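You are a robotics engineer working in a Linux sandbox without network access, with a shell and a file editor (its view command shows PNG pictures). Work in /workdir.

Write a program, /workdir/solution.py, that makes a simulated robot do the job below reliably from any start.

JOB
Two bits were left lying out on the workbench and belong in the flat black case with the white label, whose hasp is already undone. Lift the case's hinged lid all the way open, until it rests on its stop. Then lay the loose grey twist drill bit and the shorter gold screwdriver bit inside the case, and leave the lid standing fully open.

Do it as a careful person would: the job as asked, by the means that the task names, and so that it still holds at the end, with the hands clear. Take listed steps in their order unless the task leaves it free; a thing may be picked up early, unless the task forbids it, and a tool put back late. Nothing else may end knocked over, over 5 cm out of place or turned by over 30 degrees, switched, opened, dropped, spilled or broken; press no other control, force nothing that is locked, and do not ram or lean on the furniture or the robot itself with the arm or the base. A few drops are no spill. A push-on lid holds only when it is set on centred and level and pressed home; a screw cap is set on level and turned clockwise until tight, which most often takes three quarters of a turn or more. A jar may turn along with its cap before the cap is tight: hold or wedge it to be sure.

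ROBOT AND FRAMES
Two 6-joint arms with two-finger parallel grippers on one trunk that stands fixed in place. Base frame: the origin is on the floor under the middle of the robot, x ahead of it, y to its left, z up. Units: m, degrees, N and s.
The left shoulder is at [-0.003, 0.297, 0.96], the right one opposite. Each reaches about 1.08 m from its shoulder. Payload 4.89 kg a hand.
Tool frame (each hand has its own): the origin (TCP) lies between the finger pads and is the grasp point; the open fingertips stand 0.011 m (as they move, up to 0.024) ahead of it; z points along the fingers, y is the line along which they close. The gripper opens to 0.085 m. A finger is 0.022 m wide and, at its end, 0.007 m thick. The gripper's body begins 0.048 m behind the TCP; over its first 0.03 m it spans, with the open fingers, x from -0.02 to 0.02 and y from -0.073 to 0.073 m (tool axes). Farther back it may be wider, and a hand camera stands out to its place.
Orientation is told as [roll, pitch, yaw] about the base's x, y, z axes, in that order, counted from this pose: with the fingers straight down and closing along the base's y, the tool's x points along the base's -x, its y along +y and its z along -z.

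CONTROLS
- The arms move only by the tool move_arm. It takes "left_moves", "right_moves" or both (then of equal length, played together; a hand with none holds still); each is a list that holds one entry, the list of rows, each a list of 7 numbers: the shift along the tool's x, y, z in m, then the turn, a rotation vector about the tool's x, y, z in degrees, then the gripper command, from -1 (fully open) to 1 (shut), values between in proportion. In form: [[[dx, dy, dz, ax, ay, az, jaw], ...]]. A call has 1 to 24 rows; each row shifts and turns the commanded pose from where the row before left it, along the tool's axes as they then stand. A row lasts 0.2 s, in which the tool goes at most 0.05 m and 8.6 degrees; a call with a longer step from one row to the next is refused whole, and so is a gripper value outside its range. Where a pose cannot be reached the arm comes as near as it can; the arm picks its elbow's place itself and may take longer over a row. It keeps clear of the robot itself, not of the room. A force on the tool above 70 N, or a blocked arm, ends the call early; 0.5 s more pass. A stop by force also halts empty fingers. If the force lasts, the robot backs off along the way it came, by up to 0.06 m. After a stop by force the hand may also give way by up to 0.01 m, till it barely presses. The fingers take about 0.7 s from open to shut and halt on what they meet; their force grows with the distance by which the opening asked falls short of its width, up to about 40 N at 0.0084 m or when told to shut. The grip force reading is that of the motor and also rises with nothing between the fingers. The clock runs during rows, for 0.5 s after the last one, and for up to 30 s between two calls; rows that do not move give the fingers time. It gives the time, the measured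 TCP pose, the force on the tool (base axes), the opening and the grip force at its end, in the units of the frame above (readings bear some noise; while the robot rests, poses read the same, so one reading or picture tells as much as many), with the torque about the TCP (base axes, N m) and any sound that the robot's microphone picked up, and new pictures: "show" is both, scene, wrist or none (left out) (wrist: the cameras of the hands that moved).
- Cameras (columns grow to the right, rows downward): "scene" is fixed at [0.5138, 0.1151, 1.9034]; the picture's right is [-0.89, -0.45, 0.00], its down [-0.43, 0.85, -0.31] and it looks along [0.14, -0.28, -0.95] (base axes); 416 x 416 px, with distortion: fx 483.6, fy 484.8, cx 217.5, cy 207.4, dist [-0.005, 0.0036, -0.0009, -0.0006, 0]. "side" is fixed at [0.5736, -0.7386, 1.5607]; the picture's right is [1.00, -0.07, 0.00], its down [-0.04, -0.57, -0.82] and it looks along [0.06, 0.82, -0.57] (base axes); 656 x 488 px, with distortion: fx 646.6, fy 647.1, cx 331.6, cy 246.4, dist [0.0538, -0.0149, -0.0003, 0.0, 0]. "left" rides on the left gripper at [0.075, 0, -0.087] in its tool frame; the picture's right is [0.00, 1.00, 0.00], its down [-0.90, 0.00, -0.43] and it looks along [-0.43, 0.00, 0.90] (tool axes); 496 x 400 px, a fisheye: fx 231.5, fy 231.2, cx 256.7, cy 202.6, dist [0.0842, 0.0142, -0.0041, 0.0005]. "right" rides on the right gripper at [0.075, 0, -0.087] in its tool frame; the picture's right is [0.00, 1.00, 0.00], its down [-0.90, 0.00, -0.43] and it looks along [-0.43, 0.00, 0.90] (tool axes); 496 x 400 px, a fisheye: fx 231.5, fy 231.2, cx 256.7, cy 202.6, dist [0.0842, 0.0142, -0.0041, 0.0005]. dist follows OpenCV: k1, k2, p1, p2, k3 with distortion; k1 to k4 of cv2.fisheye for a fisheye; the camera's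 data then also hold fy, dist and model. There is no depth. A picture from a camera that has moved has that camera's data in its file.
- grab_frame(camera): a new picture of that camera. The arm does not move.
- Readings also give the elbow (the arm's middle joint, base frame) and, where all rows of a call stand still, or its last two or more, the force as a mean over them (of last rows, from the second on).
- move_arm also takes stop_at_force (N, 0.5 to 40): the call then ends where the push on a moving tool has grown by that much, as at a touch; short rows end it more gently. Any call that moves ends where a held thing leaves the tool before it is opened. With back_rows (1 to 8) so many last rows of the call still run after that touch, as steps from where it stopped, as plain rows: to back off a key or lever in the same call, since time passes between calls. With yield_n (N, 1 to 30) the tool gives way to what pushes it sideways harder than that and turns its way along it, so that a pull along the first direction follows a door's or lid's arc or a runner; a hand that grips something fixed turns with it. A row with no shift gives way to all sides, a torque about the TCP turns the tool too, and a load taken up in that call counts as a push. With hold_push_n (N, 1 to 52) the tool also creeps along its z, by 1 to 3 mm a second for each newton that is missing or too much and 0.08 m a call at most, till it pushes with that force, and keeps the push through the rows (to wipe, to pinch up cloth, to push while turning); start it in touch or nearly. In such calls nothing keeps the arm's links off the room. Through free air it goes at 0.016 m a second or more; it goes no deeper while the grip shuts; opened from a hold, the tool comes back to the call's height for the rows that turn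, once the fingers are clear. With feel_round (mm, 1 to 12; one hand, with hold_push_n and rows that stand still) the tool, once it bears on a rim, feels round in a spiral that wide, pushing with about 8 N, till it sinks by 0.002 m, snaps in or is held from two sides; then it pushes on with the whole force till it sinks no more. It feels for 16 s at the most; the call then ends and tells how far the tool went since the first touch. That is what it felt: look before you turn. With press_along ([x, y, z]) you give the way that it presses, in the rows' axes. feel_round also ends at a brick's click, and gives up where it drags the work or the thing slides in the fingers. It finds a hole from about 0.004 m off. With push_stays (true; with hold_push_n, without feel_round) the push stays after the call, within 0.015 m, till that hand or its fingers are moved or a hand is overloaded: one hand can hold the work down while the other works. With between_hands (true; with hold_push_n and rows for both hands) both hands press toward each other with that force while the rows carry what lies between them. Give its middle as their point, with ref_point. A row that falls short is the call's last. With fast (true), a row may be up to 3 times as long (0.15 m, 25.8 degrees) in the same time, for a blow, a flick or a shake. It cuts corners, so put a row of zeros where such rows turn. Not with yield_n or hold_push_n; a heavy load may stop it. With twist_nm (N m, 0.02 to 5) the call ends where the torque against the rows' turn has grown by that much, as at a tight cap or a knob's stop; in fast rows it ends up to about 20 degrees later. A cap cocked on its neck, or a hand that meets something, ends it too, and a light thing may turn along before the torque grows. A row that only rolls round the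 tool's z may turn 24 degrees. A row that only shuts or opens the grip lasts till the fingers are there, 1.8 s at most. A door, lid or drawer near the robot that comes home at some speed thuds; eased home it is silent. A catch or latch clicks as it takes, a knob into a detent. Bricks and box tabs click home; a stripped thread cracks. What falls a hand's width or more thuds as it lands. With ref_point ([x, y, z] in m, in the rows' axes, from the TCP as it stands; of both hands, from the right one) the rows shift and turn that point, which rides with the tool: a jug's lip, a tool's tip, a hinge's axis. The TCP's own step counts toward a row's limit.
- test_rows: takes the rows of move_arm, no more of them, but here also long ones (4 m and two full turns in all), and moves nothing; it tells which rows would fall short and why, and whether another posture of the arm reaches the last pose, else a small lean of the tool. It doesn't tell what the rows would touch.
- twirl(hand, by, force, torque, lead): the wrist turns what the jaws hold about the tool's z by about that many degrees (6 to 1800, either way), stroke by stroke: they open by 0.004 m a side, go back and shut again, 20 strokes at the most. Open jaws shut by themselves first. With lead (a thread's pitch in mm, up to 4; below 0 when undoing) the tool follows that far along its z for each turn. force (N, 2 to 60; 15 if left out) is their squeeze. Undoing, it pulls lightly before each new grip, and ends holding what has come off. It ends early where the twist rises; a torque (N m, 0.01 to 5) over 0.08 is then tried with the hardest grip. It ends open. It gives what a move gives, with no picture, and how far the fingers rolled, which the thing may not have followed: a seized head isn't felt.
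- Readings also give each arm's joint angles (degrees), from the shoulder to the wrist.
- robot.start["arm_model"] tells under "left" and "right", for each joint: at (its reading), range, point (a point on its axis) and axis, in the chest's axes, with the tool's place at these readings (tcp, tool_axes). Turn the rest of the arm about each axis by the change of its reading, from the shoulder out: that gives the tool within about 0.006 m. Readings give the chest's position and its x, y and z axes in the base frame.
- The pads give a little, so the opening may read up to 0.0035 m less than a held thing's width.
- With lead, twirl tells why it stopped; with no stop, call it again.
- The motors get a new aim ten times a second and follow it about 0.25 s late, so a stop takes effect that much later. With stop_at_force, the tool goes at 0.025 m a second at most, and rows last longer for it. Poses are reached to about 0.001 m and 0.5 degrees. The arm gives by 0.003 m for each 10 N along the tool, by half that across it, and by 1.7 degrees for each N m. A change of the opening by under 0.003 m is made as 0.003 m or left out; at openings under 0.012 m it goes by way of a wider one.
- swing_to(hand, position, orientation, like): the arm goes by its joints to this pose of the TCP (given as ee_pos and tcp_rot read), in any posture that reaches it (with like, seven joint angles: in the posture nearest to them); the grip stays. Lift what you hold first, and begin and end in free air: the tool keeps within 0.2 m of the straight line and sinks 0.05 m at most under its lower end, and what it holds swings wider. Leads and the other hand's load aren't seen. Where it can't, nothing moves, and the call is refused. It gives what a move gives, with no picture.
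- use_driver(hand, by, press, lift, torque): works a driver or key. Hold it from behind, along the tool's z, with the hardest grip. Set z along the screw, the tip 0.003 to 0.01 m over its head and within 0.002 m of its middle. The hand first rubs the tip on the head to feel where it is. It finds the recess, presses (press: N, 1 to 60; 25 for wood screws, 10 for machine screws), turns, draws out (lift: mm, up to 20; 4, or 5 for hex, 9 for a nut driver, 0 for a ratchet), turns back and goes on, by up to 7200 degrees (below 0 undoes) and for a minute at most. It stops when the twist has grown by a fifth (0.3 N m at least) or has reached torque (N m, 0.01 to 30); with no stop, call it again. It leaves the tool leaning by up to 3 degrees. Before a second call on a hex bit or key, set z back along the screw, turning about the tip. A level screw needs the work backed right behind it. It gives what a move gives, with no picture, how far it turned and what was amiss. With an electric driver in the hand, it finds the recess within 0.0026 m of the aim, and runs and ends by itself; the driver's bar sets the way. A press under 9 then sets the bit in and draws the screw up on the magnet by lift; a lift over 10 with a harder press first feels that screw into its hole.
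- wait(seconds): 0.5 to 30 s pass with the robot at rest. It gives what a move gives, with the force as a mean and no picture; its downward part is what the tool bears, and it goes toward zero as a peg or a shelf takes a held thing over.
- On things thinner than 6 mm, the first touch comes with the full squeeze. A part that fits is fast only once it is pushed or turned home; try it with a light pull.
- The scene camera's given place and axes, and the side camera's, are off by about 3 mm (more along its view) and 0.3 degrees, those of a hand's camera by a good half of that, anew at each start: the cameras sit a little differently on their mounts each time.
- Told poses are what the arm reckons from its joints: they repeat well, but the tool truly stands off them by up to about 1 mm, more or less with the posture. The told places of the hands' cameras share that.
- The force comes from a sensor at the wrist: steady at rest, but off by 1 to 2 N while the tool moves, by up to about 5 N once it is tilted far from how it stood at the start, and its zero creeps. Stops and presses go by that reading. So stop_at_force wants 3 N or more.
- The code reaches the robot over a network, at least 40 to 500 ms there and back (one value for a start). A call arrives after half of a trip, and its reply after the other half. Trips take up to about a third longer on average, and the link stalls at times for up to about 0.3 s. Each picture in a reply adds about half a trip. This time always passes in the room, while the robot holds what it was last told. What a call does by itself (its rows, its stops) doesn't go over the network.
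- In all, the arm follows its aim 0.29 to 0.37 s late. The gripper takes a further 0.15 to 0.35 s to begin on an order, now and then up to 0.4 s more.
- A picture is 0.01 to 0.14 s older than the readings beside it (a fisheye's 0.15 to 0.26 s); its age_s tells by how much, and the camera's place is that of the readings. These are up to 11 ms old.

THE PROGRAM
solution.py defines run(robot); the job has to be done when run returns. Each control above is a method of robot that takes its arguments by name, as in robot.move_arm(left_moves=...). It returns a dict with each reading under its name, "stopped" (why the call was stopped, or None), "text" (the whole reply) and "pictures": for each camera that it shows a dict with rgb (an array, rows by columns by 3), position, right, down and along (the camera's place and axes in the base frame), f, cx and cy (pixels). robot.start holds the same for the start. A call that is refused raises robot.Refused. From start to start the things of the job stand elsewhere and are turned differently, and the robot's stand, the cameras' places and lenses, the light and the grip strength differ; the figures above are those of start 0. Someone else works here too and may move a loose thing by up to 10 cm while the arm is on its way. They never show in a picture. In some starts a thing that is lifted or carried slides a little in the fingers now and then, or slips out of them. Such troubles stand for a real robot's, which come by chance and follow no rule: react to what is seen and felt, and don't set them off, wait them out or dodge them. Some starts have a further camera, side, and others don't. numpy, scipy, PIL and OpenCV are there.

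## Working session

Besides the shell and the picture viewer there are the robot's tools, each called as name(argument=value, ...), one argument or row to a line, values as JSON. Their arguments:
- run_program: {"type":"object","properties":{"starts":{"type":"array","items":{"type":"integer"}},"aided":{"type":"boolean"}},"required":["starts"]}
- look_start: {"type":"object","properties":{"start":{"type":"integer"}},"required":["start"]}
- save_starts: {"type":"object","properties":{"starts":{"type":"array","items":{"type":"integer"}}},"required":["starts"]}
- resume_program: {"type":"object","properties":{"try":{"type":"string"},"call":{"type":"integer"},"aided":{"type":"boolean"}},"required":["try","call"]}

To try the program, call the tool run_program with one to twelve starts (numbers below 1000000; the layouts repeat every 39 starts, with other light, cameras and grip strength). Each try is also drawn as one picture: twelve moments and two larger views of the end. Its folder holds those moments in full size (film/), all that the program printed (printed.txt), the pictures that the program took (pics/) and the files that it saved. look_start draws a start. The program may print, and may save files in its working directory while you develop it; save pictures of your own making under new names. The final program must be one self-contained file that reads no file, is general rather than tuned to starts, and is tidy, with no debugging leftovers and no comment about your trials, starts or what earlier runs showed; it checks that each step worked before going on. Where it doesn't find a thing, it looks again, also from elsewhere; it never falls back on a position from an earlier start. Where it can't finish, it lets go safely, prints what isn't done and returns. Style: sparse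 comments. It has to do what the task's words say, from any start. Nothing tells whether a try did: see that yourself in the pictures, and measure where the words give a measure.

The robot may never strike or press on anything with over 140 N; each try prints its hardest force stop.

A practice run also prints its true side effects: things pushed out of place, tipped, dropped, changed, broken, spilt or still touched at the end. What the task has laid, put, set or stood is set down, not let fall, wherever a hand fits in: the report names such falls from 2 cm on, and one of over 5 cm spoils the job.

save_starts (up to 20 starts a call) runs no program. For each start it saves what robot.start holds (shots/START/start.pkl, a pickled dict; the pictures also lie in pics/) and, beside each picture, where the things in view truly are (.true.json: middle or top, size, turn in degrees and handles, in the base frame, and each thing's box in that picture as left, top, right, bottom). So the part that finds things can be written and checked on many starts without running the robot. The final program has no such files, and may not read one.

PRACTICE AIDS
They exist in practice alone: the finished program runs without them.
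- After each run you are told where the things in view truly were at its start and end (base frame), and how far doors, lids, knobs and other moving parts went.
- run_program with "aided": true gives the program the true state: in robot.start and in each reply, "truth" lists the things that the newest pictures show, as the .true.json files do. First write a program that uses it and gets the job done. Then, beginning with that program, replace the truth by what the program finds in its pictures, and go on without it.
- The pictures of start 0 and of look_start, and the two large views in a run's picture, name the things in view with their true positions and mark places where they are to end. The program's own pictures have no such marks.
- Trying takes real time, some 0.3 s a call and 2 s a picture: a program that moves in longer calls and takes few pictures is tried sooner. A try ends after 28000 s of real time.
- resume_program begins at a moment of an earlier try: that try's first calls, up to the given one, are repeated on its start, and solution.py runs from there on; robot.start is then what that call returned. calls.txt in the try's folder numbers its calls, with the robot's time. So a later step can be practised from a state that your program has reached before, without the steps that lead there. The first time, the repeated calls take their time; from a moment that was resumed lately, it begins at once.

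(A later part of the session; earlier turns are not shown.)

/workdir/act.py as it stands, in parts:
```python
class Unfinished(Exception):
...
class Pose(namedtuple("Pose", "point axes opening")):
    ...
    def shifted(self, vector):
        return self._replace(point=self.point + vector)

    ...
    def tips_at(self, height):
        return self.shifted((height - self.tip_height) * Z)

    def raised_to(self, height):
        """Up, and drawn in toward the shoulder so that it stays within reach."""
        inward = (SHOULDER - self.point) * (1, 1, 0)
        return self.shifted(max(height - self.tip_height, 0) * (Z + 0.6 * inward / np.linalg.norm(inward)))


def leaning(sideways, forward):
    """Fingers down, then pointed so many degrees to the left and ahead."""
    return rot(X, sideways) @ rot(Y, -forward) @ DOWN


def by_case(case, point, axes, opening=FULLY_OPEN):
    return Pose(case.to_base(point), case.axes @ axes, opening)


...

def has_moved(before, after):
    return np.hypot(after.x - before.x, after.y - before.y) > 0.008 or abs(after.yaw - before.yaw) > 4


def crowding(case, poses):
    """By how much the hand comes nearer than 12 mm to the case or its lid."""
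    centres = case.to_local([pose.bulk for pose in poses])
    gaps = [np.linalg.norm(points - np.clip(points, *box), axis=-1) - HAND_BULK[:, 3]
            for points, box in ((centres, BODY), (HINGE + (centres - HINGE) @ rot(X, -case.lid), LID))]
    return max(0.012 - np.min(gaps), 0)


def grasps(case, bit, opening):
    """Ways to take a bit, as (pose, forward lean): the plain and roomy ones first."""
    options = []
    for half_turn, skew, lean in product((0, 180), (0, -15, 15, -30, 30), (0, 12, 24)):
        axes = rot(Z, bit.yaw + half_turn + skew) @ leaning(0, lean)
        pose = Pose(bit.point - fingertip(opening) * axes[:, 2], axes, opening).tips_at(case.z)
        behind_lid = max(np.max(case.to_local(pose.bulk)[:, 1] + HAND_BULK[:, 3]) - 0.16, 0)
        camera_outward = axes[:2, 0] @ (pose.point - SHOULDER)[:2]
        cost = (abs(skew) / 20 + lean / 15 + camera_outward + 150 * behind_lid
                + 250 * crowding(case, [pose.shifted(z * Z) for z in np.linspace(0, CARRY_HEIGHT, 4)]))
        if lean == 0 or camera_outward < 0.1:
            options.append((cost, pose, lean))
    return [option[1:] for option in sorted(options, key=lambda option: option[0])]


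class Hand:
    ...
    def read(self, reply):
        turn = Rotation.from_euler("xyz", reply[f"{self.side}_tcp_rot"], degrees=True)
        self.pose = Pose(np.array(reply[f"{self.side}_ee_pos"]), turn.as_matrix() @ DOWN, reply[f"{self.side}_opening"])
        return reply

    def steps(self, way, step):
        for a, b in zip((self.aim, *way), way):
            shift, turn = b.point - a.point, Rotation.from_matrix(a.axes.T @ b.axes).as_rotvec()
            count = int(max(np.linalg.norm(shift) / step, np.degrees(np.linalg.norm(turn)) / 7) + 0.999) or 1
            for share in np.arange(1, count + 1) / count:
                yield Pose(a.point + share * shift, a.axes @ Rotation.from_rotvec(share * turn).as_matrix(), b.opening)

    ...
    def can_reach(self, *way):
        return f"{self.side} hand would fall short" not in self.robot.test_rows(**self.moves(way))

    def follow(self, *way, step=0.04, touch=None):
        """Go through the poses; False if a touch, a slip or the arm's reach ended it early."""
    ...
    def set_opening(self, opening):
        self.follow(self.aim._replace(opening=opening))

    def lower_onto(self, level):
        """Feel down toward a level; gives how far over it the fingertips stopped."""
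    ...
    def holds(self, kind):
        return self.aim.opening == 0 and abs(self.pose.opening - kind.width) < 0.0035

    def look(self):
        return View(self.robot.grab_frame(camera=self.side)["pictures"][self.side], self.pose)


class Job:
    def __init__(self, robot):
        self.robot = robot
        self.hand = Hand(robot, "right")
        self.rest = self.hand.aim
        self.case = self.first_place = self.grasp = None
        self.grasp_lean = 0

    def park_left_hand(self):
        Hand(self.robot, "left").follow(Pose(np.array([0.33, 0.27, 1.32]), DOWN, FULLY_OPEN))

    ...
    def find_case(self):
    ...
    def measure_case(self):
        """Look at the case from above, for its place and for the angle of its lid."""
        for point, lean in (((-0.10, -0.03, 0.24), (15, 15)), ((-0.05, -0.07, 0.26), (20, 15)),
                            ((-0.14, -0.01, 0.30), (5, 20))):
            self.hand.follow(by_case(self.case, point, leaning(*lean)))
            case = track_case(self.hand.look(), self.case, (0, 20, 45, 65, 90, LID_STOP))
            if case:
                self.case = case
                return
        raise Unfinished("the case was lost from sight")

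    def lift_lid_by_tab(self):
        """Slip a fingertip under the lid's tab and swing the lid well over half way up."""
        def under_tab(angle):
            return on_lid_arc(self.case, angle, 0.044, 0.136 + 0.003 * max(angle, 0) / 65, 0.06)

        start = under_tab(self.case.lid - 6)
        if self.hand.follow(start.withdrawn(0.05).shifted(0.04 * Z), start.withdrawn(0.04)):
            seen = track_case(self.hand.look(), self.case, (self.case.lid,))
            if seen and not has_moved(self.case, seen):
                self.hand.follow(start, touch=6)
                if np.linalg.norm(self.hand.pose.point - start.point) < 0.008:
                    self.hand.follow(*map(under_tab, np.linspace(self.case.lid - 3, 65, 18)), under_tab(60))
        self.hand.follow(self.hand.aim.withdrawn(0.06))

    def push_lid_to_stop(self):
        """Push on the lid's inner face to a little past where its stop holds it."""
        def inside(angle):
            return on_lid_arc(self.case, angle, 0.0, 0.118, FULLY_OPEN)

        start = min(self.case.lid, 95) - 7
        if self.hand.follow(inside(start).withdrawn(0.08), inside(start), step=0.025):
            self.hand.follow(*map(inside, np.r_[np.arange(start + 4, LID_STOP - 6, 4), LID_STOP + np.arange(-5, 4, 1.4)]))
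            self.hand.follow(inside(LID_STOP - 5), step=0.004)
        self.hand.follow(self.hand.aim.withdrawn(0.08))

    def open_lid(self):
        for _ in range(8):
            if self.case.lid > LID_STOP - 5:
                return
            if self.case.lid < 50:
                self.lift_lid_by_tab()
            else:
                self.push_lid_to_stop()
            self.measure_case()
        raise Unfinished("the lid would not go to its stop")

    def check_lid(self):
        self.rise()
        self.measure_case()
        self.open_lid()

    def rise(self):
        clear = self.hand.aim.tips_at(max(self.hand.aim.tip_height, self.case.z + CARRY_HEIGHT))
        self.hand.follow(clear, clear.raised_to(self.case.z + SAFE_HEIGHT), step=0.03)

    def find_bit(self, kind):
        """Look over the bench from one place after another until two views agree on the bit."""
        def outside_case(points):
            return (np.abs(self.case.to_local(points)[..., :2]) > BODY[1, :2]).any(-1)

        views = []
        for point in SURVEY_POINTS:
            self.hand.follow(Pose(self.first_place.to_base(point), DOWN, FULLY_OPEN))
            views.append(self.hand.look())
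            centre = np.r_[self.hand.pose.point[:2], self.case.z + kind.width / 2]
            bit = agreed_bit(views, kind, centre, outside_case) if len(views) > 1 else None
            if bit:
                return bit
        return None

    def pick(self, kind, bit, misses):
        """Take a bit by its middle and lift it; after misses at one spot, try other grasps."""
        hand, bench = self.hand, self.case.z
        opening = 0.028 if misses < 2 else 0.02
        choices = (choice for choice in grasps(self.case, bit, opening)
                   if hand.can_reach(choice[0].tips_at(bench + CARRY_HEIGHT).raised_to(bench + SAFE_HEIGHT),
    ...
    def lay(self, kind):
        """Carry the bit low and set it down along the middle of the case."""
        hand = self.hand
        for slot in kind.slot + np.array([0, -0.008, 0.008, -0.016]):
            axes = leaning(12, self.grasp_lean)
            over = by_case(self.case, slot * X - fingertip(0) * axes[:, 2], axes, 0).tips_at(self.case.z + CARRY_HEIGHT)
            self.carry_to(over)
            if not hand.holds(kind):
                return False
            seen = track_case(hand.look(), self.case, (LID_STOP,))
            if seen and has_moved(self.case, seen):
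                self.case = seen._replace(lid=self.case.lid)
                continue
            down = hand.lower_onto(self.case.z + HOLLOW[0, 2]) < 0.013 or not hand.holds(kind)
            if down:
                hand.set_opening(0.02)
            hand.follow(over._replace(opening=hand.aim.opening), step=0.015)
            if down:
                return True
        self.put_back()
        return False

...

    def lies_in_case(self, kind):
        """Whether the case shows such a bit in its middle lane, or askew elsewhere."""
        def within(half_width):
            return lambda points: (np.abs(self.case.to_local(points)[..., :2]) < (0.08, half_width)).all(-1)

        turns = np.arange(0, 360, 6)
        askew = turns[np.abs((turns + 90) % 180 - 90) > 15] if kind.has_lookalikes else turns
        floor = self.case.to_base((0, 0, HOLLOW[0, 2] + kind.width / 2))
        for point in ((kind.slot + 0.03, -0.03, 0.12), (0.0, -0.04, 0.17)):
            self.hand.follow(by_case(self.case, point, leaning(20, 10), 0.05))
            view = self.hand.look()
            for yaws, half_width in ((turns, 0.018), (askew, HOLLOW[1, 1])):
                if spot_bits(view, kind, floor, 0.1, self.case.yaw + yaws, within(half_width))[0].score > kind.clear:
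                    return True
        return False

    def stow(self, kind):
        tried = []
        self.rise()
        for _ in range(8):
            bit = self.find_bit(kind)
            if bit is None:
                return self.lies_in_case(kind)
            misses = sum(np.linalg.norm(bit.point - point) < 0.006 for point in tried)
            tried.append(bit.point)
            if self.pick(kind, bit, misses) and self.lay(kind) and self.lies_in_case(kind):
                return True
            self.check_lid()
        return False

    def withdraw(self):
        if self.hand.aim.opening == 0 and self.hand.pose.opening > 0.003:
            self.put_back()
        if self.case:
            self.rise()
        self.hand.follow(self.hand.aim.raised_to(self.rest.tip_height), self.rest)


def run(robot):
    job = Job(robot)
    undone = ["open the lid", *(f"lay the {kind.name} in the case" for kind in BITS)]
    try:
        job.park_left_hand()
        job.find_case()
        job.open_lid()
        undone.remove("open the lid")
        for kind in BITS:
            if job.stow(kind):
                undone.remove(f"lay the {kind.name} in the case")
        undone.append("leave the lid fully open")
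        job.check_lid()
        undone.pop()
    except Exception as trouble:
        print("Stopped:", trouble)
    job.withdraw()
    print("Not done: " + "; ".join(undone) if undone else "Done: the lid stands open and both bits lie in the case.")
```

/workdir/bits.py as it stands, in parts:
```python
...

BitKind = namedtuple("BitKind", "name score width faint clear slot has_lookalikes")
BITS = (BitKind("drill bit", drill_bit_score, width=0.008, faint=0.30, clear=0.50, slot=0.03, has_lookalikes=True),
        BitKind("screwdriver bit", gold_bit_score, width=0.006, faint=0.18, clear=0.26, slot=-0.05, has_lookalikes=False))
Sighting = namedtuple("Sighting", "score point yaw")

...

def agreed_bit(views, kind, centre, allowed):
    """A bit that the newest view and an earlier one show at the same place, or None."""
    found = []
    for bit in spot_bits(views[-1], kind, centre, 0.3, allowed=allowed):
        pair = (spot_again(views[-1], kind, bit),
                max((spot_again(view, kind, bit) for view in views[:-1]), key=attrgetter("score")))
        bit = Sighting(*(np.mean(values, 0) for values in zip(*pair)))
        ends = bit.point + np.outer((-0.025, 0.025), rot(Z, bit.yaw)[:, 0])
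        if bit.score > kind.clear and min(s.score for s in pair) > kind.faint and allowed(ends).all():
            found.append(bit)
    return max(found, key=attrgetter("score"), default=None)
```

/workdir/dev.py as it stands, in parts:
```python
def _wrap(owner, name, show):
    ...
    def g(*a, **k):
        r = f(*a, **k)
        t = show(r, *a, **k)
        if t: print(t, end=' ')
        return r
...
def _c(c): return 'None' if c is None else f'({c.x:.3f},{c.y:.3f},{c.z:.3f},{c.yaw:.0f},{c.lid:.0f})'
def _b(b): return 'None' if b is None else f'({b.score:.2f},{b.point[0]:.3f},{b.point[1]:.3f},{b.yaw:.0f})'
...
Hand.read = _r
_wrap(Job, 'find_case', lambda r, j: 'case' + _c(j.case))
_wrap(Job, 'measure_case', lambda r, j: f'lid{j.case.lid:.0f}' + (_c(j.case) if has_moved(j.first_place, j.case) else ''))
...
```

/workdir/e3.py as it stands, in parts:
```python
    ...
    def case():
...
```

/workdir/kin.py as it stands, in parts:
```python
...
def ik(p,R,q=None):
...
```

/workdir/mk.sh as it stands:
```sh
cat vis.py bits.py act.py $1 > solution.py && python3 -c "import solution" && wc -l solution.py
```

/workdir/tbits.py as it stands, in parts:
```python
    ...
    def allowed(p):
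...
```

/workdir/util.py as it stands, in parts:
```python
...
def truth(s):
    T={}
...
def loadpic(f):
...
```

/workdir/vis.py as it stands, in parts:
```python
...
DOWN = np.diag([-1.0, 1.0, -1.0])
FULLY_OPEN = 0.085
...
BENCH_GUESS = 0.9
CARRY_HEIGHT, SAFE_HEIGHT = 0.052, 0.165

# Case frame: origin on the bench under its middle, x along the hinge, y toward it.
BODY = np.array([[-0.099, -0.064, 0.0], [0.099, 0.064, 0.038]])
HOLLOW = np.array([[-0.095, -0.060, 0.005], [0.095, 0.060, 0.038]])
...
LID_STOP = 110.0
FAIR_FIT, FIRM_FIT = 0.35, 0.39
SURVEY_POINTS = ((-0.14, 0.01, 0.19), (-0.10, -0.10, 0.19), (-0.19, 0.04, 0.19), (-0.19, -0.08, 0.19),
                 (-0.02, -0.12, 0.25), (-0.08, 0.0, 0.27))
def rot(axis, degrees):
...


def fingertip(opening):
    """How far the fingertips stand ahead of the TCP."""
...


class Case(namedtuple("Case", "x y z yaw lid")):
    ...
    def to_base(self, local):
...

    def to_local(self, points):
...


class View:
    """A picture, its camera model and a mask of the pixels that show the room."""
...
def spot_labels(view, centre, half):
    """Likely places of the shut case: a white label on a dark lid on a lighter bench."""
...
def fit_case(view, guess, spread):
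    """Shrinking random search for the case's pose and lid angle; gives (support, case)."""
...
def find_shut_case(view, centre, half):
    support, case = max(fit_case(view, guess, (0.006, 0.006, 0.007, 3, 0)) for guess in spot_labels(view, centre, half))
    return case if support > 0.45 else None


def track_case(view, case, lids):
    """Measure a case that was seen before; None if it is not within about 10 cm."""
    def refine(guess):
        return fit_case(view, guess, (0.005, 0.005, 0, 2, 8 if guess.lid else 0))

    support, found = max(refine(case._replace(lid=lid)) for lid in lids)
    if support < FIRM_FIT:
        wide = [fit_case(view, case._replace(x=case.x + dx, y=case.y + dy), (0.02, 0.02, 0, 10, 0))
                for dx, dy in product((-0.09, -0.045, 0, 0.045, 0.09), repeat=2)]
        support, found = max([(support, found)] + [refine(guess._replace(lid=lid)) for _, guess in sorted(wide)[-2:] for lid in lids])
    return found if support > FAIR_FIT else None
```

```bash
cd /workdir && ls runs | tail -30; ls runs/013_start23 runs/013_start23/pics | head -80; head -c 2500 runs/013_start23/calls.txt; cat tpair.py; cat util.py
```

```text
009_start35
010_start3
010_start35
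011_start10
011_start11
011_start12
011_start13
011_start20
011_start23
011_start25
011_start4
011_start5
011_start6
011_start8
011_start9
012_start14
012_start15
012_start23
013_start14
013_start16
013_start17
013_start18
013_start19
013_start21
013_start22
013_start23
013_start24
013_start26
013_start27
013_start28
runs/013_start23:
calls.txt
film
film.png
pics
printed.txt
solution.py

runs/013_start23/pics:
000_left.json
000_left.png
000_right.json
000_right.png
000_scene.json
000_scene.png
000_side.json
000_side.png
004_right.json
004_right.png
012_right.json
012_right.png
016_right.json
016_right.png
018_right.json
018_right.png
022_right.json
022_right.png
025_right.json
025_right.png
032_right.json
032_right.png
040_right.json
040_right.png
044_right.json
044_right.png
046_right.json
046_right.png
052_right.json
052_right.png
055_right.json
055_right.png
058_right.json
058_right.png
060_right.json
060_right.png
074_right.json
074_right.png
082_right.json
082_right.png
086_right.json
086_right.png
088_right.json
088_right.png
093_right.json
093_right.png
103_right.json
103_right.png
105_right.json
105_right.png
108_right.json
108_right.png
113_right.json
113_right.png
121_right.json
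121_right.png
129_right.json
129_right.png
133_right.json
133_right.png
1 1.7 s move_arm
2 5.2 s move_arm
3 5.3 s grab_frame
4 7.7 s move_arm
5 9.3 s move_arm
6 14.5 s move_arm
7 15.3 s move_arm
8 16.4 s move_arm
9 18.6 s move_arm
10 18.6 s grab_frame
11 23.3 s move_arm
12 25.0 s move_arm
13 25.0 s grab_frame
14 28.1 s move_arm
15 28.1 s grab_frame
16 32.7 s move_arm
17 35.2 s move_arm
18 35.3 s grab_frame
19 39.1 s move_arm
20 39.2 s grab_frame
21 45.2 s move_arm
22 49.6 s move_arm
23 50.8 s move_arm
24 52.4 s move_arm
25 52.5 s grab_frame
26 55.8 s move_arm
27 60.3 s move_arm
28 61.9 s move_arm
29 63.0 s move_arm
30 65.5 s move_arm
31 65.5 s grab_frame
32 67.5 s move_arm
33 69.2 s move_arm
34 69.2 s grab_frame
35 70.5 s move_arm
36 70.5 s grab_frame
37 71.9 s test_rows
38 74.3 s move_arm
39 81.1 s move_arm
40 81.1 s grab_frame
41 83.0 s move_arm
42 86.1 s move_arm
43 86.1 s grab_frame
44 88.6 s move_arm
45 88.7 s grab_frame
46 90.1 s move_arm
47 90.2 s grab_frame
48 91.8 s test_rows
49 94.1 s move_arm
50 100.1 s move_arm
51 103.5 s move_arm
52 106.9 s move_arm
53 107.8 s move_arm
54 109.2 s move_arm
55 110.9 s move_arm
56 114.1 s move_arm
57 114.1 s grab_frame
58 117.4 s move_arm
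59 120.9 s move_arm
60 121.7 s move_arm
61 123.0 s move_arm
62 124.2 s move_arm
63 125.3 s move_arm
64 125.3 s grab_frame
65 127.1 s move_arm
66 128.8 s move_arm
67 128.8 s grab_frame
68 131.0 s move_arm
69 131.0 s grab_frame
70 132.6 s test_rows
71 136.5 s move_arm
72 142.5 s move_arm
73 142.5 s grab_frame
74 146.0 s move_arm
75 149.8 s move_arm
76 150.7 s move_arm
77 151.9 s move_arm
78 153.4 s move_arm
79 155.4 s move_arm
80 159.1 s move_arm
81 159.1 s grab_frame
82 161.8 s move_arm
83 161.9 s grab_frame
84 164.0 s move_arm
85 164.1 s grab_frame
86 165.8 s test_rows
87 168.9 s move_arm
88 175.7 s move_arm
89 175.7 s grab_frame
90 179.2 s move_arm
91 183.1 s move_arm
92 183.9 s move_arm
93 185.2 s move_arm
94 186.8 s move_arm
95 190.5 s move_arm
96 190.6 s grab_frame
97 197.7 s move_arm
98 201.4 s move_arm
99 202.2 s move_arm
100 203.5 s move_arm
101 204.7 s move_arm
102 206.4 s move_arm
103 206.4 s grab_frame
104 208.2 s move_arm
105 209.2 s move_arm
106 209.3 s grab_frame
107 211.2 s move_arm
108 214.0 s move_arm
from util import loadpic,truth
import glob,sys,json
exec(open('vis.py').read()+open('bits.py').read())
from multiprocessing import Pool
cv2.setNumThreads(1)
def hand(p,w):
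    C=np.array([p['right'],p['down'],p['along']]).T; T=np.array([[0,1,0],[-.9,0,-.43],[-.43,0,.9]],float); T/=np.linalg.norm(T,axis=1)[:,None]
    R=C@T; return p['position']-R@[.075,0,-.087],R,w
def job(run):
    s=int(run.split('start')[1])%39; T=truth(s); c=np.array(T['drill bit case lid']['centre']); case=Case(c[0],c[1]+.001,.9,-22,110)
    groups=[[]]
    for f in sorted(glob.glob(run+'/pics/*_right.png'))[1:]:
        p=loadpic(f); h=hand(p,.085)
        if h[1][2,2]<-.999 and h[0][2]>1.07: groups[-1].append((View(p,h),h))
        elif groups[-1]: groups.append([])
    out=[]
    def outside(P): return (np.abs(case.to_local(P)[...,:2])>BODY[1,:2]).any(-1)
    for g in [g for g in groups if len(g)>1]:
        for kind in BITS:
            views=[v for v,h in g[:2]]; centre=np.r_[g[1][1][0][:2],.9+kind.width/2]; L=[]
            for bit in spot_bits(views[-1],kind,centre,.3,allowed=outside):
                L.append((spot_again(views[1],kind,bit).score,spot_again(views[0],kind,bit).score,*(bit.point-case[:3])[:2]))
            out.append((run[5:],kind.name,sorted(L,key=lambda l:-l[0]-l[1])))
    return out
R=sum(Pool(2).map(job,sorted(glob.glob(sys.argv[1]))),[])
for kind in BITS:
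    tr,fa=[],[]
    for run,n,L in R:
        if n!=kind.name: continue
        for l in L:
            near=-.225<l[2]<-.1 and ((-.125<l[3]<-.015) if kind is BITS[0] else (-.02<l[3]<.18)) and l[0]+l[1]>(.9 if kind is BITS[0] else .45) 
            (tr if near else fa).append((round((l[0]+l[1])/2,2),round(min(l[:2]),2),run[4:],round(float(l[2]),2),round(float(l[3]),2)))
    print(kind.name,len(tr),'true',sorted(tr)[:7],'\n false',sorted(fa)[::-1][:7])
import json,pickle,glob,numpy as np
def truth(s):
    T={}
    for f in sorted(glob.glob(f'shots/{s}/pics/*.true.json')):
        for t in json.load(open(f))['things']:
            T.setdefault(t['name'],t)
    return T
def start(s): return pickle.load(open(f'shots/{s}/start.pkl','rb'))
import cv2
def project(cam,P):
    P=np.asarray(P,float); d=P-cam['position']
    x,y,z=d@cam['right'],d@cam['down'],d@cam['along']
    k=cam.get('dist',np.zeros(5))
    if cam.get('model')=='fisheye':
        r=np.hypot(x,y)+1e-12; th=np.arctan2(r,z); t2=th*th
        s=th*(1+t2*(k[0]+t2*(k[1]+t2*(k[2]+t2*k[3]))))/r
        u,v=x*s,y*s
    else:
        a,b=x/z,y/z; r2=a*a+b*b; g=1+r2*(k[0]+r2*(k[1]+r2*k[4]))
        u=a*g+2*k[2]*a*b+k[3]*(r2+2*a*a); v=b*g+k[2]*(r2+2*b*b)+2*k[3]*a*b
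    return np.stack([cam['cx']+cam['f']*u,cam['cy']+cam.get('fy',cam['f'])*v],-1)
def loadpic(f):
    c={k:(np.array(v) if isinstance(v,list) else v) for k,v in json.load(open(f[:-4]+'.json')).items()}
    c['rgb']=cv2.imread(f)[:,:,::-1].copy(); return c
def ortho(cam,c,yaw,z,hu,hv,res):
    a=np.radians(yaw); U=np.array([np.cos(a),np.sin(a),0]); V=np.array([-np.sin(a),np.cos(a),0])
    us=np.arange(-hu,hu+1e-9,res); vs=np.arange(hv,-hv-1e-9,-res)
    P=np.array([c[0],c[1],z])+us[None,:,None]*U+vs[:,None,None]*V
    m=project(cam,P).astype(np.float32)
    return cv2.remap(cam['rgb'],m[...,0],m[...,1],cv2.INTER_CUBIC)
def alldata(pat='runs/*/data.pkl',skip=('005',)):
    for f in sorted(glob.glob(pat)):
        if f.split('/')[1][:3] in skip: continue
        yield f.split('/')[1],pickle.load(open(f,'rb'))
def bits_of(D):
    B={}
    for d in D:
        for t in d[3]:
            if t['name'] in('drill bit','driver bit') and t['centre'][2]<0.907: B.setdefault(t['name'],t)
    return B
```

```bash
cd /workdir && nproc && cat > tnarrow.py <<'EOF'
from util import loadpic,truth
import glob,sys,json
exec(open('vis.py').read()+open('bits.py').read())
from multiprocessing import Pool
cv2.setNumThreads(1)
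def hand(p,w):
    C=np.array([p['right'],p['down'],p['along']]).T; T=np.array([[0,1,0],[-.9,0,-.43],[-.43,0,.9]],float); T/=np.linalg.norm(T,axis=1)[:,None]
    R=C@T; return p['position']-R@[.075,0,-.087],R,w
def job(run):
    s=int(run.split('start')[1])%39; T=truth(s); c=np.array(T['drill bit case lid']['centre']); case=Case(c[0],c[1]+.001,.9,-22,0)
    out=[]; rng=np.random.default_rng(s)
    for f in sorted(glob.glob(run+'/pics/*_right.png'))[1:]:
        p=loadpic(f); h=hand(p,.085); tilt=np.degrees(np.arccos(-h[1][2,2]))
        if 45<tilt<55: kind,w,lids='pre',.06,(0,)
        elif 19<tilt<23.5 and 1.13<h[0][2]<1.15: kind,w,lids='far',.085,(0,20,45,65,90,110)
        else: continue
        v=View(p,hand(p,w))
        def ref(g): return max(fit_case(v,g._replace(lid=l),(.005,.005,0,2,8 if l else 0)) for l in lids)
        s0,c0=ref(case)
        fa=[]
        for k in range(4):
            a=rng.uniform(0,6.28); d=rng.uniform(.03,.1)
            s1,c1=ref(case._replace(x=case.x+d*np.cos(a),y=case.y+d*np.sin(a),yaw=case.yaw+rng.uniform(-20,20)))
            if np.hypot(c1.x-c0.x,c1.y-c0.y)>.008: fa.append(round(float(s1),2))
        out.append((kind,f[5:],round(float(s0),2),round(float(np.hypot(c0.x-case.x,c0.y-case.y))*1000,1),round(c0.lid),fa))
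    return out
R=sum(Pool(2).map(job,sorted(glob.glob('runs/01[0-3]_*'))),[])
for kind in ('pre','far'):
    L=[r for r in R if r[0]==kind]
    print(kind,len(L),'true',sorted((r[2],r[3],r[4],r[1][:11]) for r in L)[:8],'median',np.median([r[2] for r in L]),'maxerr',max(r[3] for r in L))
    print('  false',sorted(sum((r[5] for r in L),[]))[::-1][:15])
EOF
time python3 tnarrow.py
```

```text
2
pre 31 true [(0.34, 1.3, 0, '013_start23'), (0.38, 0.8, 0, '013_start23'), (0.39, 0.9, 0, '013_start23'), (0.4, 1.0, 0, '011_start23'), (0.42, 1.1, 0, '012_start23'), (0.42, 4.4, 0, '013_start28'), (0.43, 4.7, 0, '013_start17'), (0.44, 1.3, 0, '012_start15')] median 0.46 maxerr 5.3
  false [0.41, 0.41, 0.41, 0.4, 0.4, 0.39, 0.39, 0.38, 0.37, 0.37, 0.37, 0.37, 0.37, 0.36, 0.35]
far 108 true [(0.38, 4.6, 109, '013_start17'), (0.38, 5.5, 111, '011_start9/'), (0.39, 5.0, 109, '013_start17'), (0.4, 4.0, 108, '011_start9/'), (0.4, 4.4, 111, '011_start9/'), (0.41, 0.7, 110, '012_start15'), (0.41, 0.9, 110, '012_start15'), (0.41, 1.2, 110, '012_start15')] median 0.46499999999999997 maxerr 6.3
  false [0.35, 0.35, 0.33, 0.33, 0.33, 0.33, 0.32, 0.32, 0.32, 0.31, 0.31, 0.3, 0.3, 0.3, 0.3]/workdir/tnarrow.py:13: RuntimeWarning: invalid value encountered in arccos
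  p=loadpic(f); h=hand(p,.085); tilt=np.degrees(np.arccos(-h[1][2,2]))
/workdir/tnarrow.py:13: RuntimeWarning: invalid value encountered in arccos
  p=loadpic(f); h=hand(p,.085); tilt=np.degrees(np.arccos(-h[1][2,2]))

real	4m23.361s
user	8m9.369s
sys	0m1.567s
```

```bash
cd /workdir && cat mc.py; python3 -c "
from util import truth
for k,v in truth(0).items(): print(k, {a:b for a,b in v.items() if a not in ('name','box')})"
```

```text
import sys,kin
from util import truth
exec(open('vis.py').read()+open('bits.py').read()+open('act.py').read())
if len(sys.argv)>1: exec(sys.argv[1])
rng=np.random.default_rng(0); R=[]
def reach(poses):
    q=None; Q=[]
    for p in poses:
        if q is None:
            yaw=Rotation.from_matrix(p.axes@DOWN).as_euler('xyz',degrees=True)[2]
            q=kin.ik(np.array([.55,-.05,1.1]),rot(Z,yaw/2)@DOWN)[0]; q=kin.ik(np.array([.55,-.05,1.1]),p.axes,q)[0]
        q,ok=kin.ik(p.point,p.axes,q)
        if not ok or abs(q[5])>175: return None
        Q.append(q)
    return Q
for s in range(39):
    T=truth(s); c=np.array(T['drill bit case lid']['centre']); off=np.round(c[:2]-[.805,-.046],2); case=Case(c[0],c[1]+.001,.9,-22,110)
    for name in ('driver bit','drill bit'):
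      if name not in T: continue
      for k in range(7 if name=='driver bit' else 4):
        P=np.array(T[name]['centre']); yaw=T[name]['yaw']
        if k:
            while 1:
                a=rng.uniform(0,6.283); Q=P+rng.uniform(.05,.1)*np.array([np.cos(a),np.sin(a),0]); r=Q[:2]-off; l=case.to_local(Q)
                if r[0]>.605 and r[1]<.225 and np.hypot(*(r-[.76,.105]))>.05 and np.hypot(*(r-[.773,.202]))>.085 and np.hypot(*(r-[.675,-.205]))>.065 and (abs(l[0])>.135 or l[1]<-.12): break
            P=Q; yaw+=rng.uniform(-45,45)
        for i,(g,f) in enumerate(grasps(case,Sighting(1,P,yaw),.028)):
            h=g.tips_at(.952); way=[h.raised_to(1.065),h,g]; Q=reach(way)
            if Q: break
        else: R.append((name,k>0,s,*(P[:2]-off),yaw,None)); continue
        C=[kin.clear(q,off,.028) for q in Q]; m=min((v[0],kk,v[1]) for cc in C for kk,v in cc.items())
        R.append((name,k>0,s,*(P[:2]-off),yaw,(i,f,round(np.degrees(g.axes[2,1])),.012-crowding(case,[g,h]),m)))
for name in ('driver bit','drill bit'):
  for mv in (False,True):
    L=[r for r in R if r[0]==name and r[1]==mv]; G=[r for r in L if r[6]]
    print(name,'moved' if mv else 'init',len(L),'unreach',len(L)-len(G),'pitched',sum(r[6][1]>0 for r in G),'rolled',sum(r[6][2]!=0 for r in G),'lidclr',np.sort([r[6][3] for r in G])[:4].round(3),'maxtests',max(r[6][0] for r in G))
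    for r in sorted(G,key=lambda r:r[6][4])[:6 if mv else 2]: print('   ',r[2],np.round(r[3:6],2),r[6][1:3],r[6][4])
drill bit case lid {'centre': [0.805, -0.046, 0.945], 'handles': [[0.829, -0.135, 0.945]], 'moves': 'turns', 'axis': [-0.93, 0.37, 0.0], 'pivot': [0.829, 0.015, 0.938], 'now': 0.2, 'shut_open': [0.0, 110.0]}
drill bit {'centre': [0.66, -0.13, 0.904], 'size': [0.075, 0.008, 0.008], 'yaw': 90.0, 'tilt': 0, 'foot_top_z': [0.9, 0.908]}
drill bit case {'top': [0.805, -0.045, 0.905], 'size': [0.186, 0.116], 'yaw': -22.0}
driver bit {'centre': [0.647, 0.021, 0.903], 'size': [0.052, 0.006, 0.006], 'yaw': -115.0, 'tilt': 1, 'foot_top_z': [0.899, 0.906]}
long treated stud {'centre': [0.654, 0.275, 1.101], 'size': [2.428, 0.089, 0.038], 'yaw': -1.0, 'tilt': 64, 'foot_top_z': [0.0, 2.202]}
insulating tape roll {'centre': [0.675, -0.205, 0.909], 'size': [0.064, 0.064, 0.019], 'yaw': 0.0, 'tilt': 0, 'foot_top_z': [0.9, 0.919]}
```

```bash
cd /workdir && cat > mc2.py <<'EOF'
import numpy as np
from util import truth
rng=np.random.default_rng(0)
def R(a): a=np.radians(a); return np.array([[np.cos(a),-np.sin(a)],[np.sin(a),np.cos(a)]])
def box(P,c,yaw,h): l=(P-c)@R(yaw); return np.linalg.norm(np.maximum(np.abs(l)-h,0),axis=-1)
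def dist(P,extra=0):
    return np.min([box(P,[.805,-.045],-22,[.099,.064])-extra, np.linalg.norm(P-[.675,-.205],axis=-1)-.032, box(P,[.76,.105],-10,[.045,.02]), box(P,[.755,-.26],0,[.045,.02]), np.linalg.norm(P-[.773,.202],axis=-1)-.045],0).min()
def fingers(P,yaw,op,side=0):
    u,v=np.meshgrid(np.linspace(-.011,.011,7),[-op/2-.007,-op/2,op/2,op/2+.007]); return P+np.c_[u.ravel()+side,v.ravel()]@R(yaw).T
for name,L,r in (('drill bit',.075,.004),('driver bit',.052,.003)):
    res=[]
    for s in range(39):
        T=truth(s)
        if name not in T: continue
        off=np.array(T['drill bit case lid']['centre'][:2])-[.805,-.046]
        for k in range(60):
            a=rng.uniform(0,6.283); P=np.array(T[name]['centre'][:2])-off+rng.uniform(.06,.1)*np.array([np.cos(a),np.sin(a)]); yaw=T[name]['yaw']+rng.uniform(-45,45); d=R(yaw)[:,0]
            if P[0]<.605 or dist(P+np.outer(np.linspace(-L/2,L/2,15),d))<r+.004: continue
            e=L/2-.010
            V=[(0,.028),(-e,.018),(e,.018),(0,.014),(-e,.014),(e,.014)]
            ok=[dist(fingers(P+al*d,yaw,op),.004)>.001 for al,op in V]
            ok+=[any(dist(fingers(P,yaw+90,L+.008,sd),.004)>.001 for sd in (-.005,.005))]
            res.append(ok.index(True) if any(ok) else 7)
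    print(name,len(res),(np.bincount(res,minlength=8)/len(res)).round(3))
EOF
python3 mc2.py
```

```text
drill bit 682 [0.839 0.098 0.047 0.003 0.001 0.003 0.006 0.003]
driver bit 1059 [0.902 0.045 0.031 0.001 0.005 0.002 0.01  0.004]
```

```bash
cd /workdir && cp act.py act_v1.py && cp vis.py vis_v1.py && cp bits.py bits_v1.py && python3 - <<'EOF'
def sub(f, a, b):
    s=open(f).read(); assert s.count(a)==1,(f,a,s.count(a)); open(f,'w').write(s.replace(a,b))

sub('vis.py','''    support, found = max(refine(case._replace(lid=lid)) for lid in lids)
    if support < FIRM_FIT:
        wide = [fit_case(view, case._replace(x=case.x + dx, y=case.y + dy), (0.02, 0.02, 0, 10, 0))
                for dx, dy in product((-0.09, -0.045, 0, 0.045, 0.09), repeat=2)]
        support, found = max([(support, found)] + [refine(guess._replace(lid=lid)) for _, guess in sorted(wide)[-2:] for lid in lids])
    return found if support > FAIR_FIT else None
''','''    support, found = refine(case)
    if support > FAIR_FIT:
        return found
    wide = sorted(fit_case(view, case._replace(x=case.x + dx, y=case.y + dy), (0.02, 0.02, 0, 10, 0))
                  for dx, dy in product((-0.09, -0.045, 0, 0.045, 0.09), repeat=2))
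    support, found = max(refine(guess) for _, guess in wide[-2:])
    return found if support > FIRM_FIT else None
''')
sub('vis.py','''def track_case(view, case, lids):
    """Measure a case that was seen before; None if it is not within about 10 cm."""
    def refine(guess):
        return fit_case(view, guess, (0.005, 0.005, 0, 2, 8 if guess.lid else 0))
''','''def track_case(view, case):
    """Measure a case that was seen before, and its lid; None if it is not within about 10 cm."""
    def refine(guess):
        return max(fit_case(view, guess._replace(lid=lid), (0.005, 0.005, 0, 2, 8 if lid else 0))
                   for lid in (0, 20, 45, 65, 90, LID_STOP))
''')
sub('vis.py','''    support, case = max(fit_case(view, guess, (0.006, 0.006, 0.007, 3, 0)) for guess in spot_labels(view, centre, half))
''','''    support, case = max(fit_case(view, guess, (0.006, 0.006, 0.007, 3, 0))
                        for guess in spot_labels(view, centre, half))
''')
sub('vis.py','''CARRY_HEIGHT, SAFE_HEIGHT = 0.052, 0.165
''','''CARRY_HEIGHT, SAFE_HEIGHT = 0.052, 0.165
# Where to take a bit (0 its middle, -1 and 1 its ends) and with what opening, in order of choice.
GRIPS = ((0, 0.028), (-1, 0.018), (1, 0.018), (0, 0.014), (-1, 0.014), (1, 0.014))
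''')

sub('bits.py','''BitKind = namedtuple("BitKind", "name score width faint clear slot has_lookalikes")
BITS = (BitKind("drill bit", drill_bit_score, width=0.008, faint=0.30, clear=0.50, slot=0.03, has_lookalikes=True),
        BitKind("screwdriver bit", gold_bit_score, width=0.006, faint=0.18, clear=0.26, slot=-0.05, has_lookalikes=False))
''','''BitKind = namedtuple("BitKind", "name score length width faint clear slot has_lookalikes")
BITS = (BitKind("drill bit", drill_bit_score, length=0.075, width=0.008,
                faint=0.30, clear=0.50, slot=0.03, has_lookalikes=True),
        BitKind("screwdriver bit", gold_bit_score, length=0.045, width=0.006,
                faint=0.18, clear=0.26, slot=-0.05, has_lookalikes=False))
''')
sub('bits.py','''def agreed_bit(views, kind, centre, allowed):
    """A bit that the newest view and an earlier one show at the same place, or None."""
''','''def agreed_bits(views, kind, centre, allowed):
    """Bits that the newest view and an earlier one show at the same place."""
''')
sub('bits.py','''        if bit.score > kind.clear and min(s.score for s in pair) > kind.faint and allowed(ends).all():
            found.append(bit)
    return max(found, key=attrgetter("score"), default=None)
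''','''        if min(s.score for s in pair) > kind.faint and allowed(ends).all():
            found.append(bit)
    return found
''')

sub('act.py','''def has_moved(before, after):
    return np.hypot(after.x - before.x, after.y - before.y) > 0.008 or abs(after.yaw - before.yaw) > 4


''','')
sub('act.py','''def grasps(case, bit, opening):
    """Ways to take a bit, as (pose, forward lean): the plain and roomy ones first."""
    options = []
    for half_turn, skew, lean in product((0, 180), (0, -15, 15, -30, 30), (0, 12, 24)):
        axes = rot(Z, bit.yaw + half_turn + skew) @ leaning(0, lean)
        pose = Pose(bit.point - fingertip(opening) * axes[:, 2], axes, opening).tips_at(case.z)
''','''Grasp = namedtuple("Grasp", "cost pose lean overhang")


def grasps(case, bit, along, opening):
    """Ways to take a bit so far from its middle, the plain and roomy ones first."""
    spot, options = bit.point + along * rot(Z, bit.yaw)[:, 0], []
    for half_turn, skew, lean in product((0, 180), (0, -15, 15, -30, 30), (0, 12, 24)):
        axes = rot(Z, bit.yaw + half_turn + skew) @ leaning(0, lean)
        pose = Pose(spot - fingertip(opening) * axes[:, 2], axes, opening).tips_at(case.z)
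''')
sub('act.py','''            options.append((cost, pose, lean))
    return [option[1:] for option in sorted(options, key=lambda option: option[0])]
''','''            options.append(Grasp(cost, pose, lean, -along if half_turn else along))
    return sorted(options, key=attrgetter("cost"))
''')
sub('act.py','''        self.case = self.first_place = self.grasp = None
        self.grasp_lean = 0
''','''        self.case = self.first_place = self.grasp = None
''')
sub('act.py','''track_case(self.hand.look(), self.case, (0, 20, 45, 65, 90, LID_STOP))''','''track_case(self.hand.look(), self.case)''')
sub('act.py','''            seen = track_case(self.hand.look(), self.case, (self.case.lid,))
            if seen and not has_moved(self.case, seen):
                self.hand.follow(start, touch=6)
                if np.linalg.norm(self.hand.pose.point - start.point) < 0.008:
                    self.hand.follow(*map(under_tab, np.linspace(self.case.lid - 3, 65, 18)), under_tab(60))
''','''            self.hand.follow(start, touch=6)
        if np.linalg.norm(self.hand.pose.point - start.point) < 0.008:
            self.hand.follow(*map(under_tab, np.linspace(self.case.lid - 3, 65, 18)), under_tab(60))
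''')
sub('act.py','''            self.hand.follow(*map(inside, np.r_[np.arange(start + 4, LID_STOP - 6, 4), LID_STOP + np.arange(-5, 4, 1.4)]))
''','''            angles = np.r_[np.arange(start + 4, LID_STOP - 6, 4), LID_STOP + np.arange(-5, 4, 1.4)]
            self.hand.follow(*map(inside, angles))
''')
s=open('act.py').read()
a=s.index('    def open_lid(self):'); b=s.index('    def lies_in_case(self, kind):')
s=s[:a]+'''    def open_lid(self):
        attempts = 0
        while self.case.lid < LID_STOP - 5:
            attempts += 1
            if attempts > 8:
                raise Unfinished("the lid would not go to its stop")
            if self.case.lid < 50:
                self.lift_lid_by_tab()
            else:
                self.push_lid_to_stop()
            self.measure_case()

    def check_lid(self):
        self.rise()
        self.measure_case()
        self.open_lid()

    def low(self, pose):
        """The pose at the height for carrying: just over the case's rim."""
        return pose.tips_at(self.case.z + CARRY_HEIGHT)

    def high(self, pose):
        """The pose raised over the open lid."""
        return pose.raised_to(self.case.z + SAFE_HEIGHT)

    def rise(self):
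        clear = max(self.hand.aim, self.low(self.hand.aim), key=attrgetter("tip_height"))
        self.hand.follow(clear, self.high(clear), step=0.03)

    def find_bit(self, kind):
        """Look over the bench from one place after another until two views clearly agree on the bit."""
        def outside_case(points):
            return (np.abs(self.case.to_local(points)[..., :2]) > BODY[1, :2]).any(-1)

        views, found = [], []
        for point in SURVEY_POINTS:
            self.hand.follow(Pose(self.first_place.to_base(point), DOWN, FULLY_OPEN))
            views.append(self.hand.look())
            centre = np.r_[self.hand.pose.point[:2], self.case.z + kind.width / 2]
            if len(views) > 1:
                found += agreed_bits(views, kind, centre, outside_case)
            if any(bit.score > kind.clear for bit in found):
                break
        return max(found, key=attrgetter("score"), default=None)

    def straddle(self, kind, bit, misses):
        """Bring the fingers down beside a bit; if something is in their way, nearer to it or by its ends."""
        def reachable(grasp):
            return self.hand.can_reach(self.high(self.low(grasp.pose)), self.low(grasp.pose), grasp.pose)

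        for end, opening in GRIPS:
            options = grasps(self.case, bit, end * (kind.length / 2 - 0.008), opening)
            choices = list(islice(filter(reachable, options), misses + 1))
            if choices:
                self.grasp = choices[-1]
                hover = self.low(self.grasp.pose)
                if not (self.hand.follow(self.high(hover)) and self.hand.follow(hover, touch=8)):
                    return False
                if self.hand.lower_onto(self.case.z) < 0.009:
                    return True
                self.rise()
        return False

    def pick(self, kind):
        hand = self.hand
        hand.set_opening(0)
        if hand.holds(kind):
            hand.follow(self.low(hand.aim), step=0.012)
        if hand.holds(kind):
            return True
        hand.set_opening(self.grasp.pose.opening)
        return False

    def carry_to(self, end):
        """Go level to a pose, straight if the lid allows it, else round the case's near end."""
        start, lengthwise = self.low(self.hand.aim), self.case.axes[:, 0]
        ways = [[start, end]]
        for back in (0, 0.03, 0.06):
            corner = start.shifted(-back * lengthwise)
            ways.append([start, corner, end.shifted(((corner.point - end.point) @ lengthwise) * lengthwise), end])
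        best = min(ways, key=lambda way: round(crowding(self.case, self.hand.steps(way, 0.01)), 3))
        return self.hand.follow(*best, step=0.03)

    def lay(self, kind):
        """Carry the bit low and set it down along the middle of the case."""
        hand, axes = self.hand, leaning(12, self.grasp.lean)
        for slot in kind.slot + self.grasp.overhang + np.array([0, -0.008, 0.008, -0.016]):
            if not self.carry_to(self.low(by_case(self.case, slot * X - fingertip(0) * axes[:, 2], axes, 0))):
                break
            if hand.lower_onto(self.case.z + HOLLOW[0, 2]) < 0.013 or not hand.holds(kind):
                hand.set_opening(0.02)
                hand.follow(self.low(hand.aim), step=0.015)
                return True
        self.put_back()
        return False

    def put_back(self):
        """Set whatever the fingers still hold down where it was taken."""
        if self.hand.aim.opening == 0 and self.hand.pose.opening > 0.003:
            self.carry_to(self.low(self.grasp.pose._replace(opening=0)))
            self.hand.lower_onto(self.case.z)
            self.hand.set_opening(self.grasp.pose.opening)

'''+s[b:]
a=s.index('    def stow(self, kind):')
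s=s[:a]+'''    def stow(self, kind):
        tried = []
        for _ in range(6):
            self.rise()
            bit = self.find_bit(kind)
            if bit is None or bit.score < kind.clear:
                if self.lies_in_case(kind):
                    return True
                if bit is None:
                    return False
                self.rise()
            misses = sum(np.linalg.norm(bit.point - point) < 0.006 for point in tried)
            tried.append(bit.point)
            laid = self.straddle(kind, bit, misses) and self.pick(kind) and self.lay(kind)
            self.check_lid()
            if laid and self.lies_in_case(kind):
                return True
        return False

    def withdraw(self):
        if self.case:
            self.put_back()
            self.rise()
        self.hand.follow(self.hand.aim.raised_to(self.rest.tip_height), self.rest)


def run(robot):
    job = Job(robot)
    undone = ["open the lid", *(f"lay the {kind.name} in the case" for kind in BITS), "leave the lid fully open"]
    try:
        job.park_left_hand()
        job.find_case()
        job.open_lid()
        undone.remove("open the lid")
        for kind in BITS:
            if job.stow(kind):
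                undone.remove(f"lay the {kind.name} in the case")
        job.check_lid()
        undone.remove("leave the lid fully open")
    except Exception as trouble:
        print("Stopped:", trouble)
    try:
        job.withdraw()
    except robot.Refused:
        undone.append("take the hand clear")
    print("Not done: " + "; ".join(undone) if undone else "Done: the lid stands open and both bits lie in the case.")
'''
open('act.py','w').write(s)

s=open('dev.py').read()
a=s.index("_wrap(Job, 'find_case'")
s=s[:a]+'''def has_moved(before, after):
    return np.hypot(after.x - before.x, after.y - before.y) > 0.008 or abs(after.yaw - before.yaw) > 4
_wrap(Job, 'measure_case', lambda r, j: f'L{j.case.lid:.0f}' + (_c(j.case) if has_moved(j.first_place, j.case) else ''))
_wrap(globals(), 'track_case', lambda r, v, c: 'TRACK' + _c(r) if r is None or has_moved(c, r) else '')
_wrap(Job, 'find_bit', lambda r, j, k: _b(r))
_wrap(Hand, 'lower_onto', lambda r, h, l: f'g{r*1000:.0f}')
_wrap(Hand, 'follow', lambda r, h, *w, **k: '' if r or k.get('touch') == 4 else f'STOP[{str(h.last["stopped"])[:40]} {((h.pose.point-w[-1].point)*1000).round()} op{h.pose.opening}]')
_wrap(Job, 'pick', lambda r, j, *a: ('' if r else 'EMPTY') + (f'/lean{j.grasp.lean},oh{j.grasp.overhang:.3f}' if j.grasp.lean or j.grasp.overhang else ''))
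_wrap(Job, 'lay', lambda r, *a: '' if r else 'LAYFAIL')
_wrap(Job, 'lies_in_case', lambda r, j, k: ('in' if r else 'NOTIN') + ('2' if j.hand.pose.point[2] > 1.05 else ''))
_wrap(Hand, 'can_reach', lambda r, *a: '' if r else 'x')
'''
open('dev.py','w').write(s)
EOF
sh mk.sh dev.py; python3 -m pyflakes solution.py 2>/dev/null; awk 'length>120' vis.py bits.py act.py
```

```text
734 solution.py
```

```bash
cd /workdir && python3 - <<'EOF'
s=open('act.py').read()
a='''            if hand.lower_onto(self.case.z + HOLLOW[0, 2]) < 0.013 or not hand.holds(kind):
                hand.set_opening(0.02)
                hand.follow(self.low(hand.aim), step=0.015)
                return True
'''
b='''            down = hand.lower_onto(self.case.z + HOLLOW[0, 2]) < 0.013 or not hand.holds(kind)
            if down:
                hand.set_opening(0.02)
            hand.follow(self.low(hand.aim), step=0.015)
            if down:
                return True
'''
assert a in s; open('act.py','w').write(s.replace(a,b))
EOF
cat > treach.py <<'EOF'
import kin
exec(open('vis.py').read()+open('bits.py').read()+open('act.py').read())
for off in ((0,0),(0,.05),(.05,0),(-.05,.05),(-.05,.1),(0,.1)):
    case=Case(.805+off[0],-.045+off[1],.9,-22,110); row=[]
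    for lean in (0,12):
        axes=leaning(12,lean); best=None
        for slot in np.arange(0,.12,.005):
            p=by_case(case,slot*X-fingertip(0)*axes[:,2],axes,0).tips_at(.952)
            q=kin.ik(np.array([.55,-.05,1.1]),p.axes)[0]; q,ok=kin.ik(p.point,p.axes,q)
            if ok: best=round(slot,3)
        row.append(best)
    print(off,row)
EOF
python3 treach.py
```

```text
(0, 0) [np.float64(0.115), np.float64(0.115)]
(0, 0.05) [np.float64(0.105), np.float64(0.115)]
(0.05, 0) [np.float64(0.065), np.float64(0.115)]
(-0.05, 0.05) [np.float64(0.115), np.float64(0.115)]
(-0.05, 0.1) [np.float64(0.115), np.float64(0.115)]
(0, 0.1) [np.float64(0.075), np.float64(0.115)]
```

```bash
cd /workdir && sh mk.sh dev.py
```

```text
736 solution.py
```

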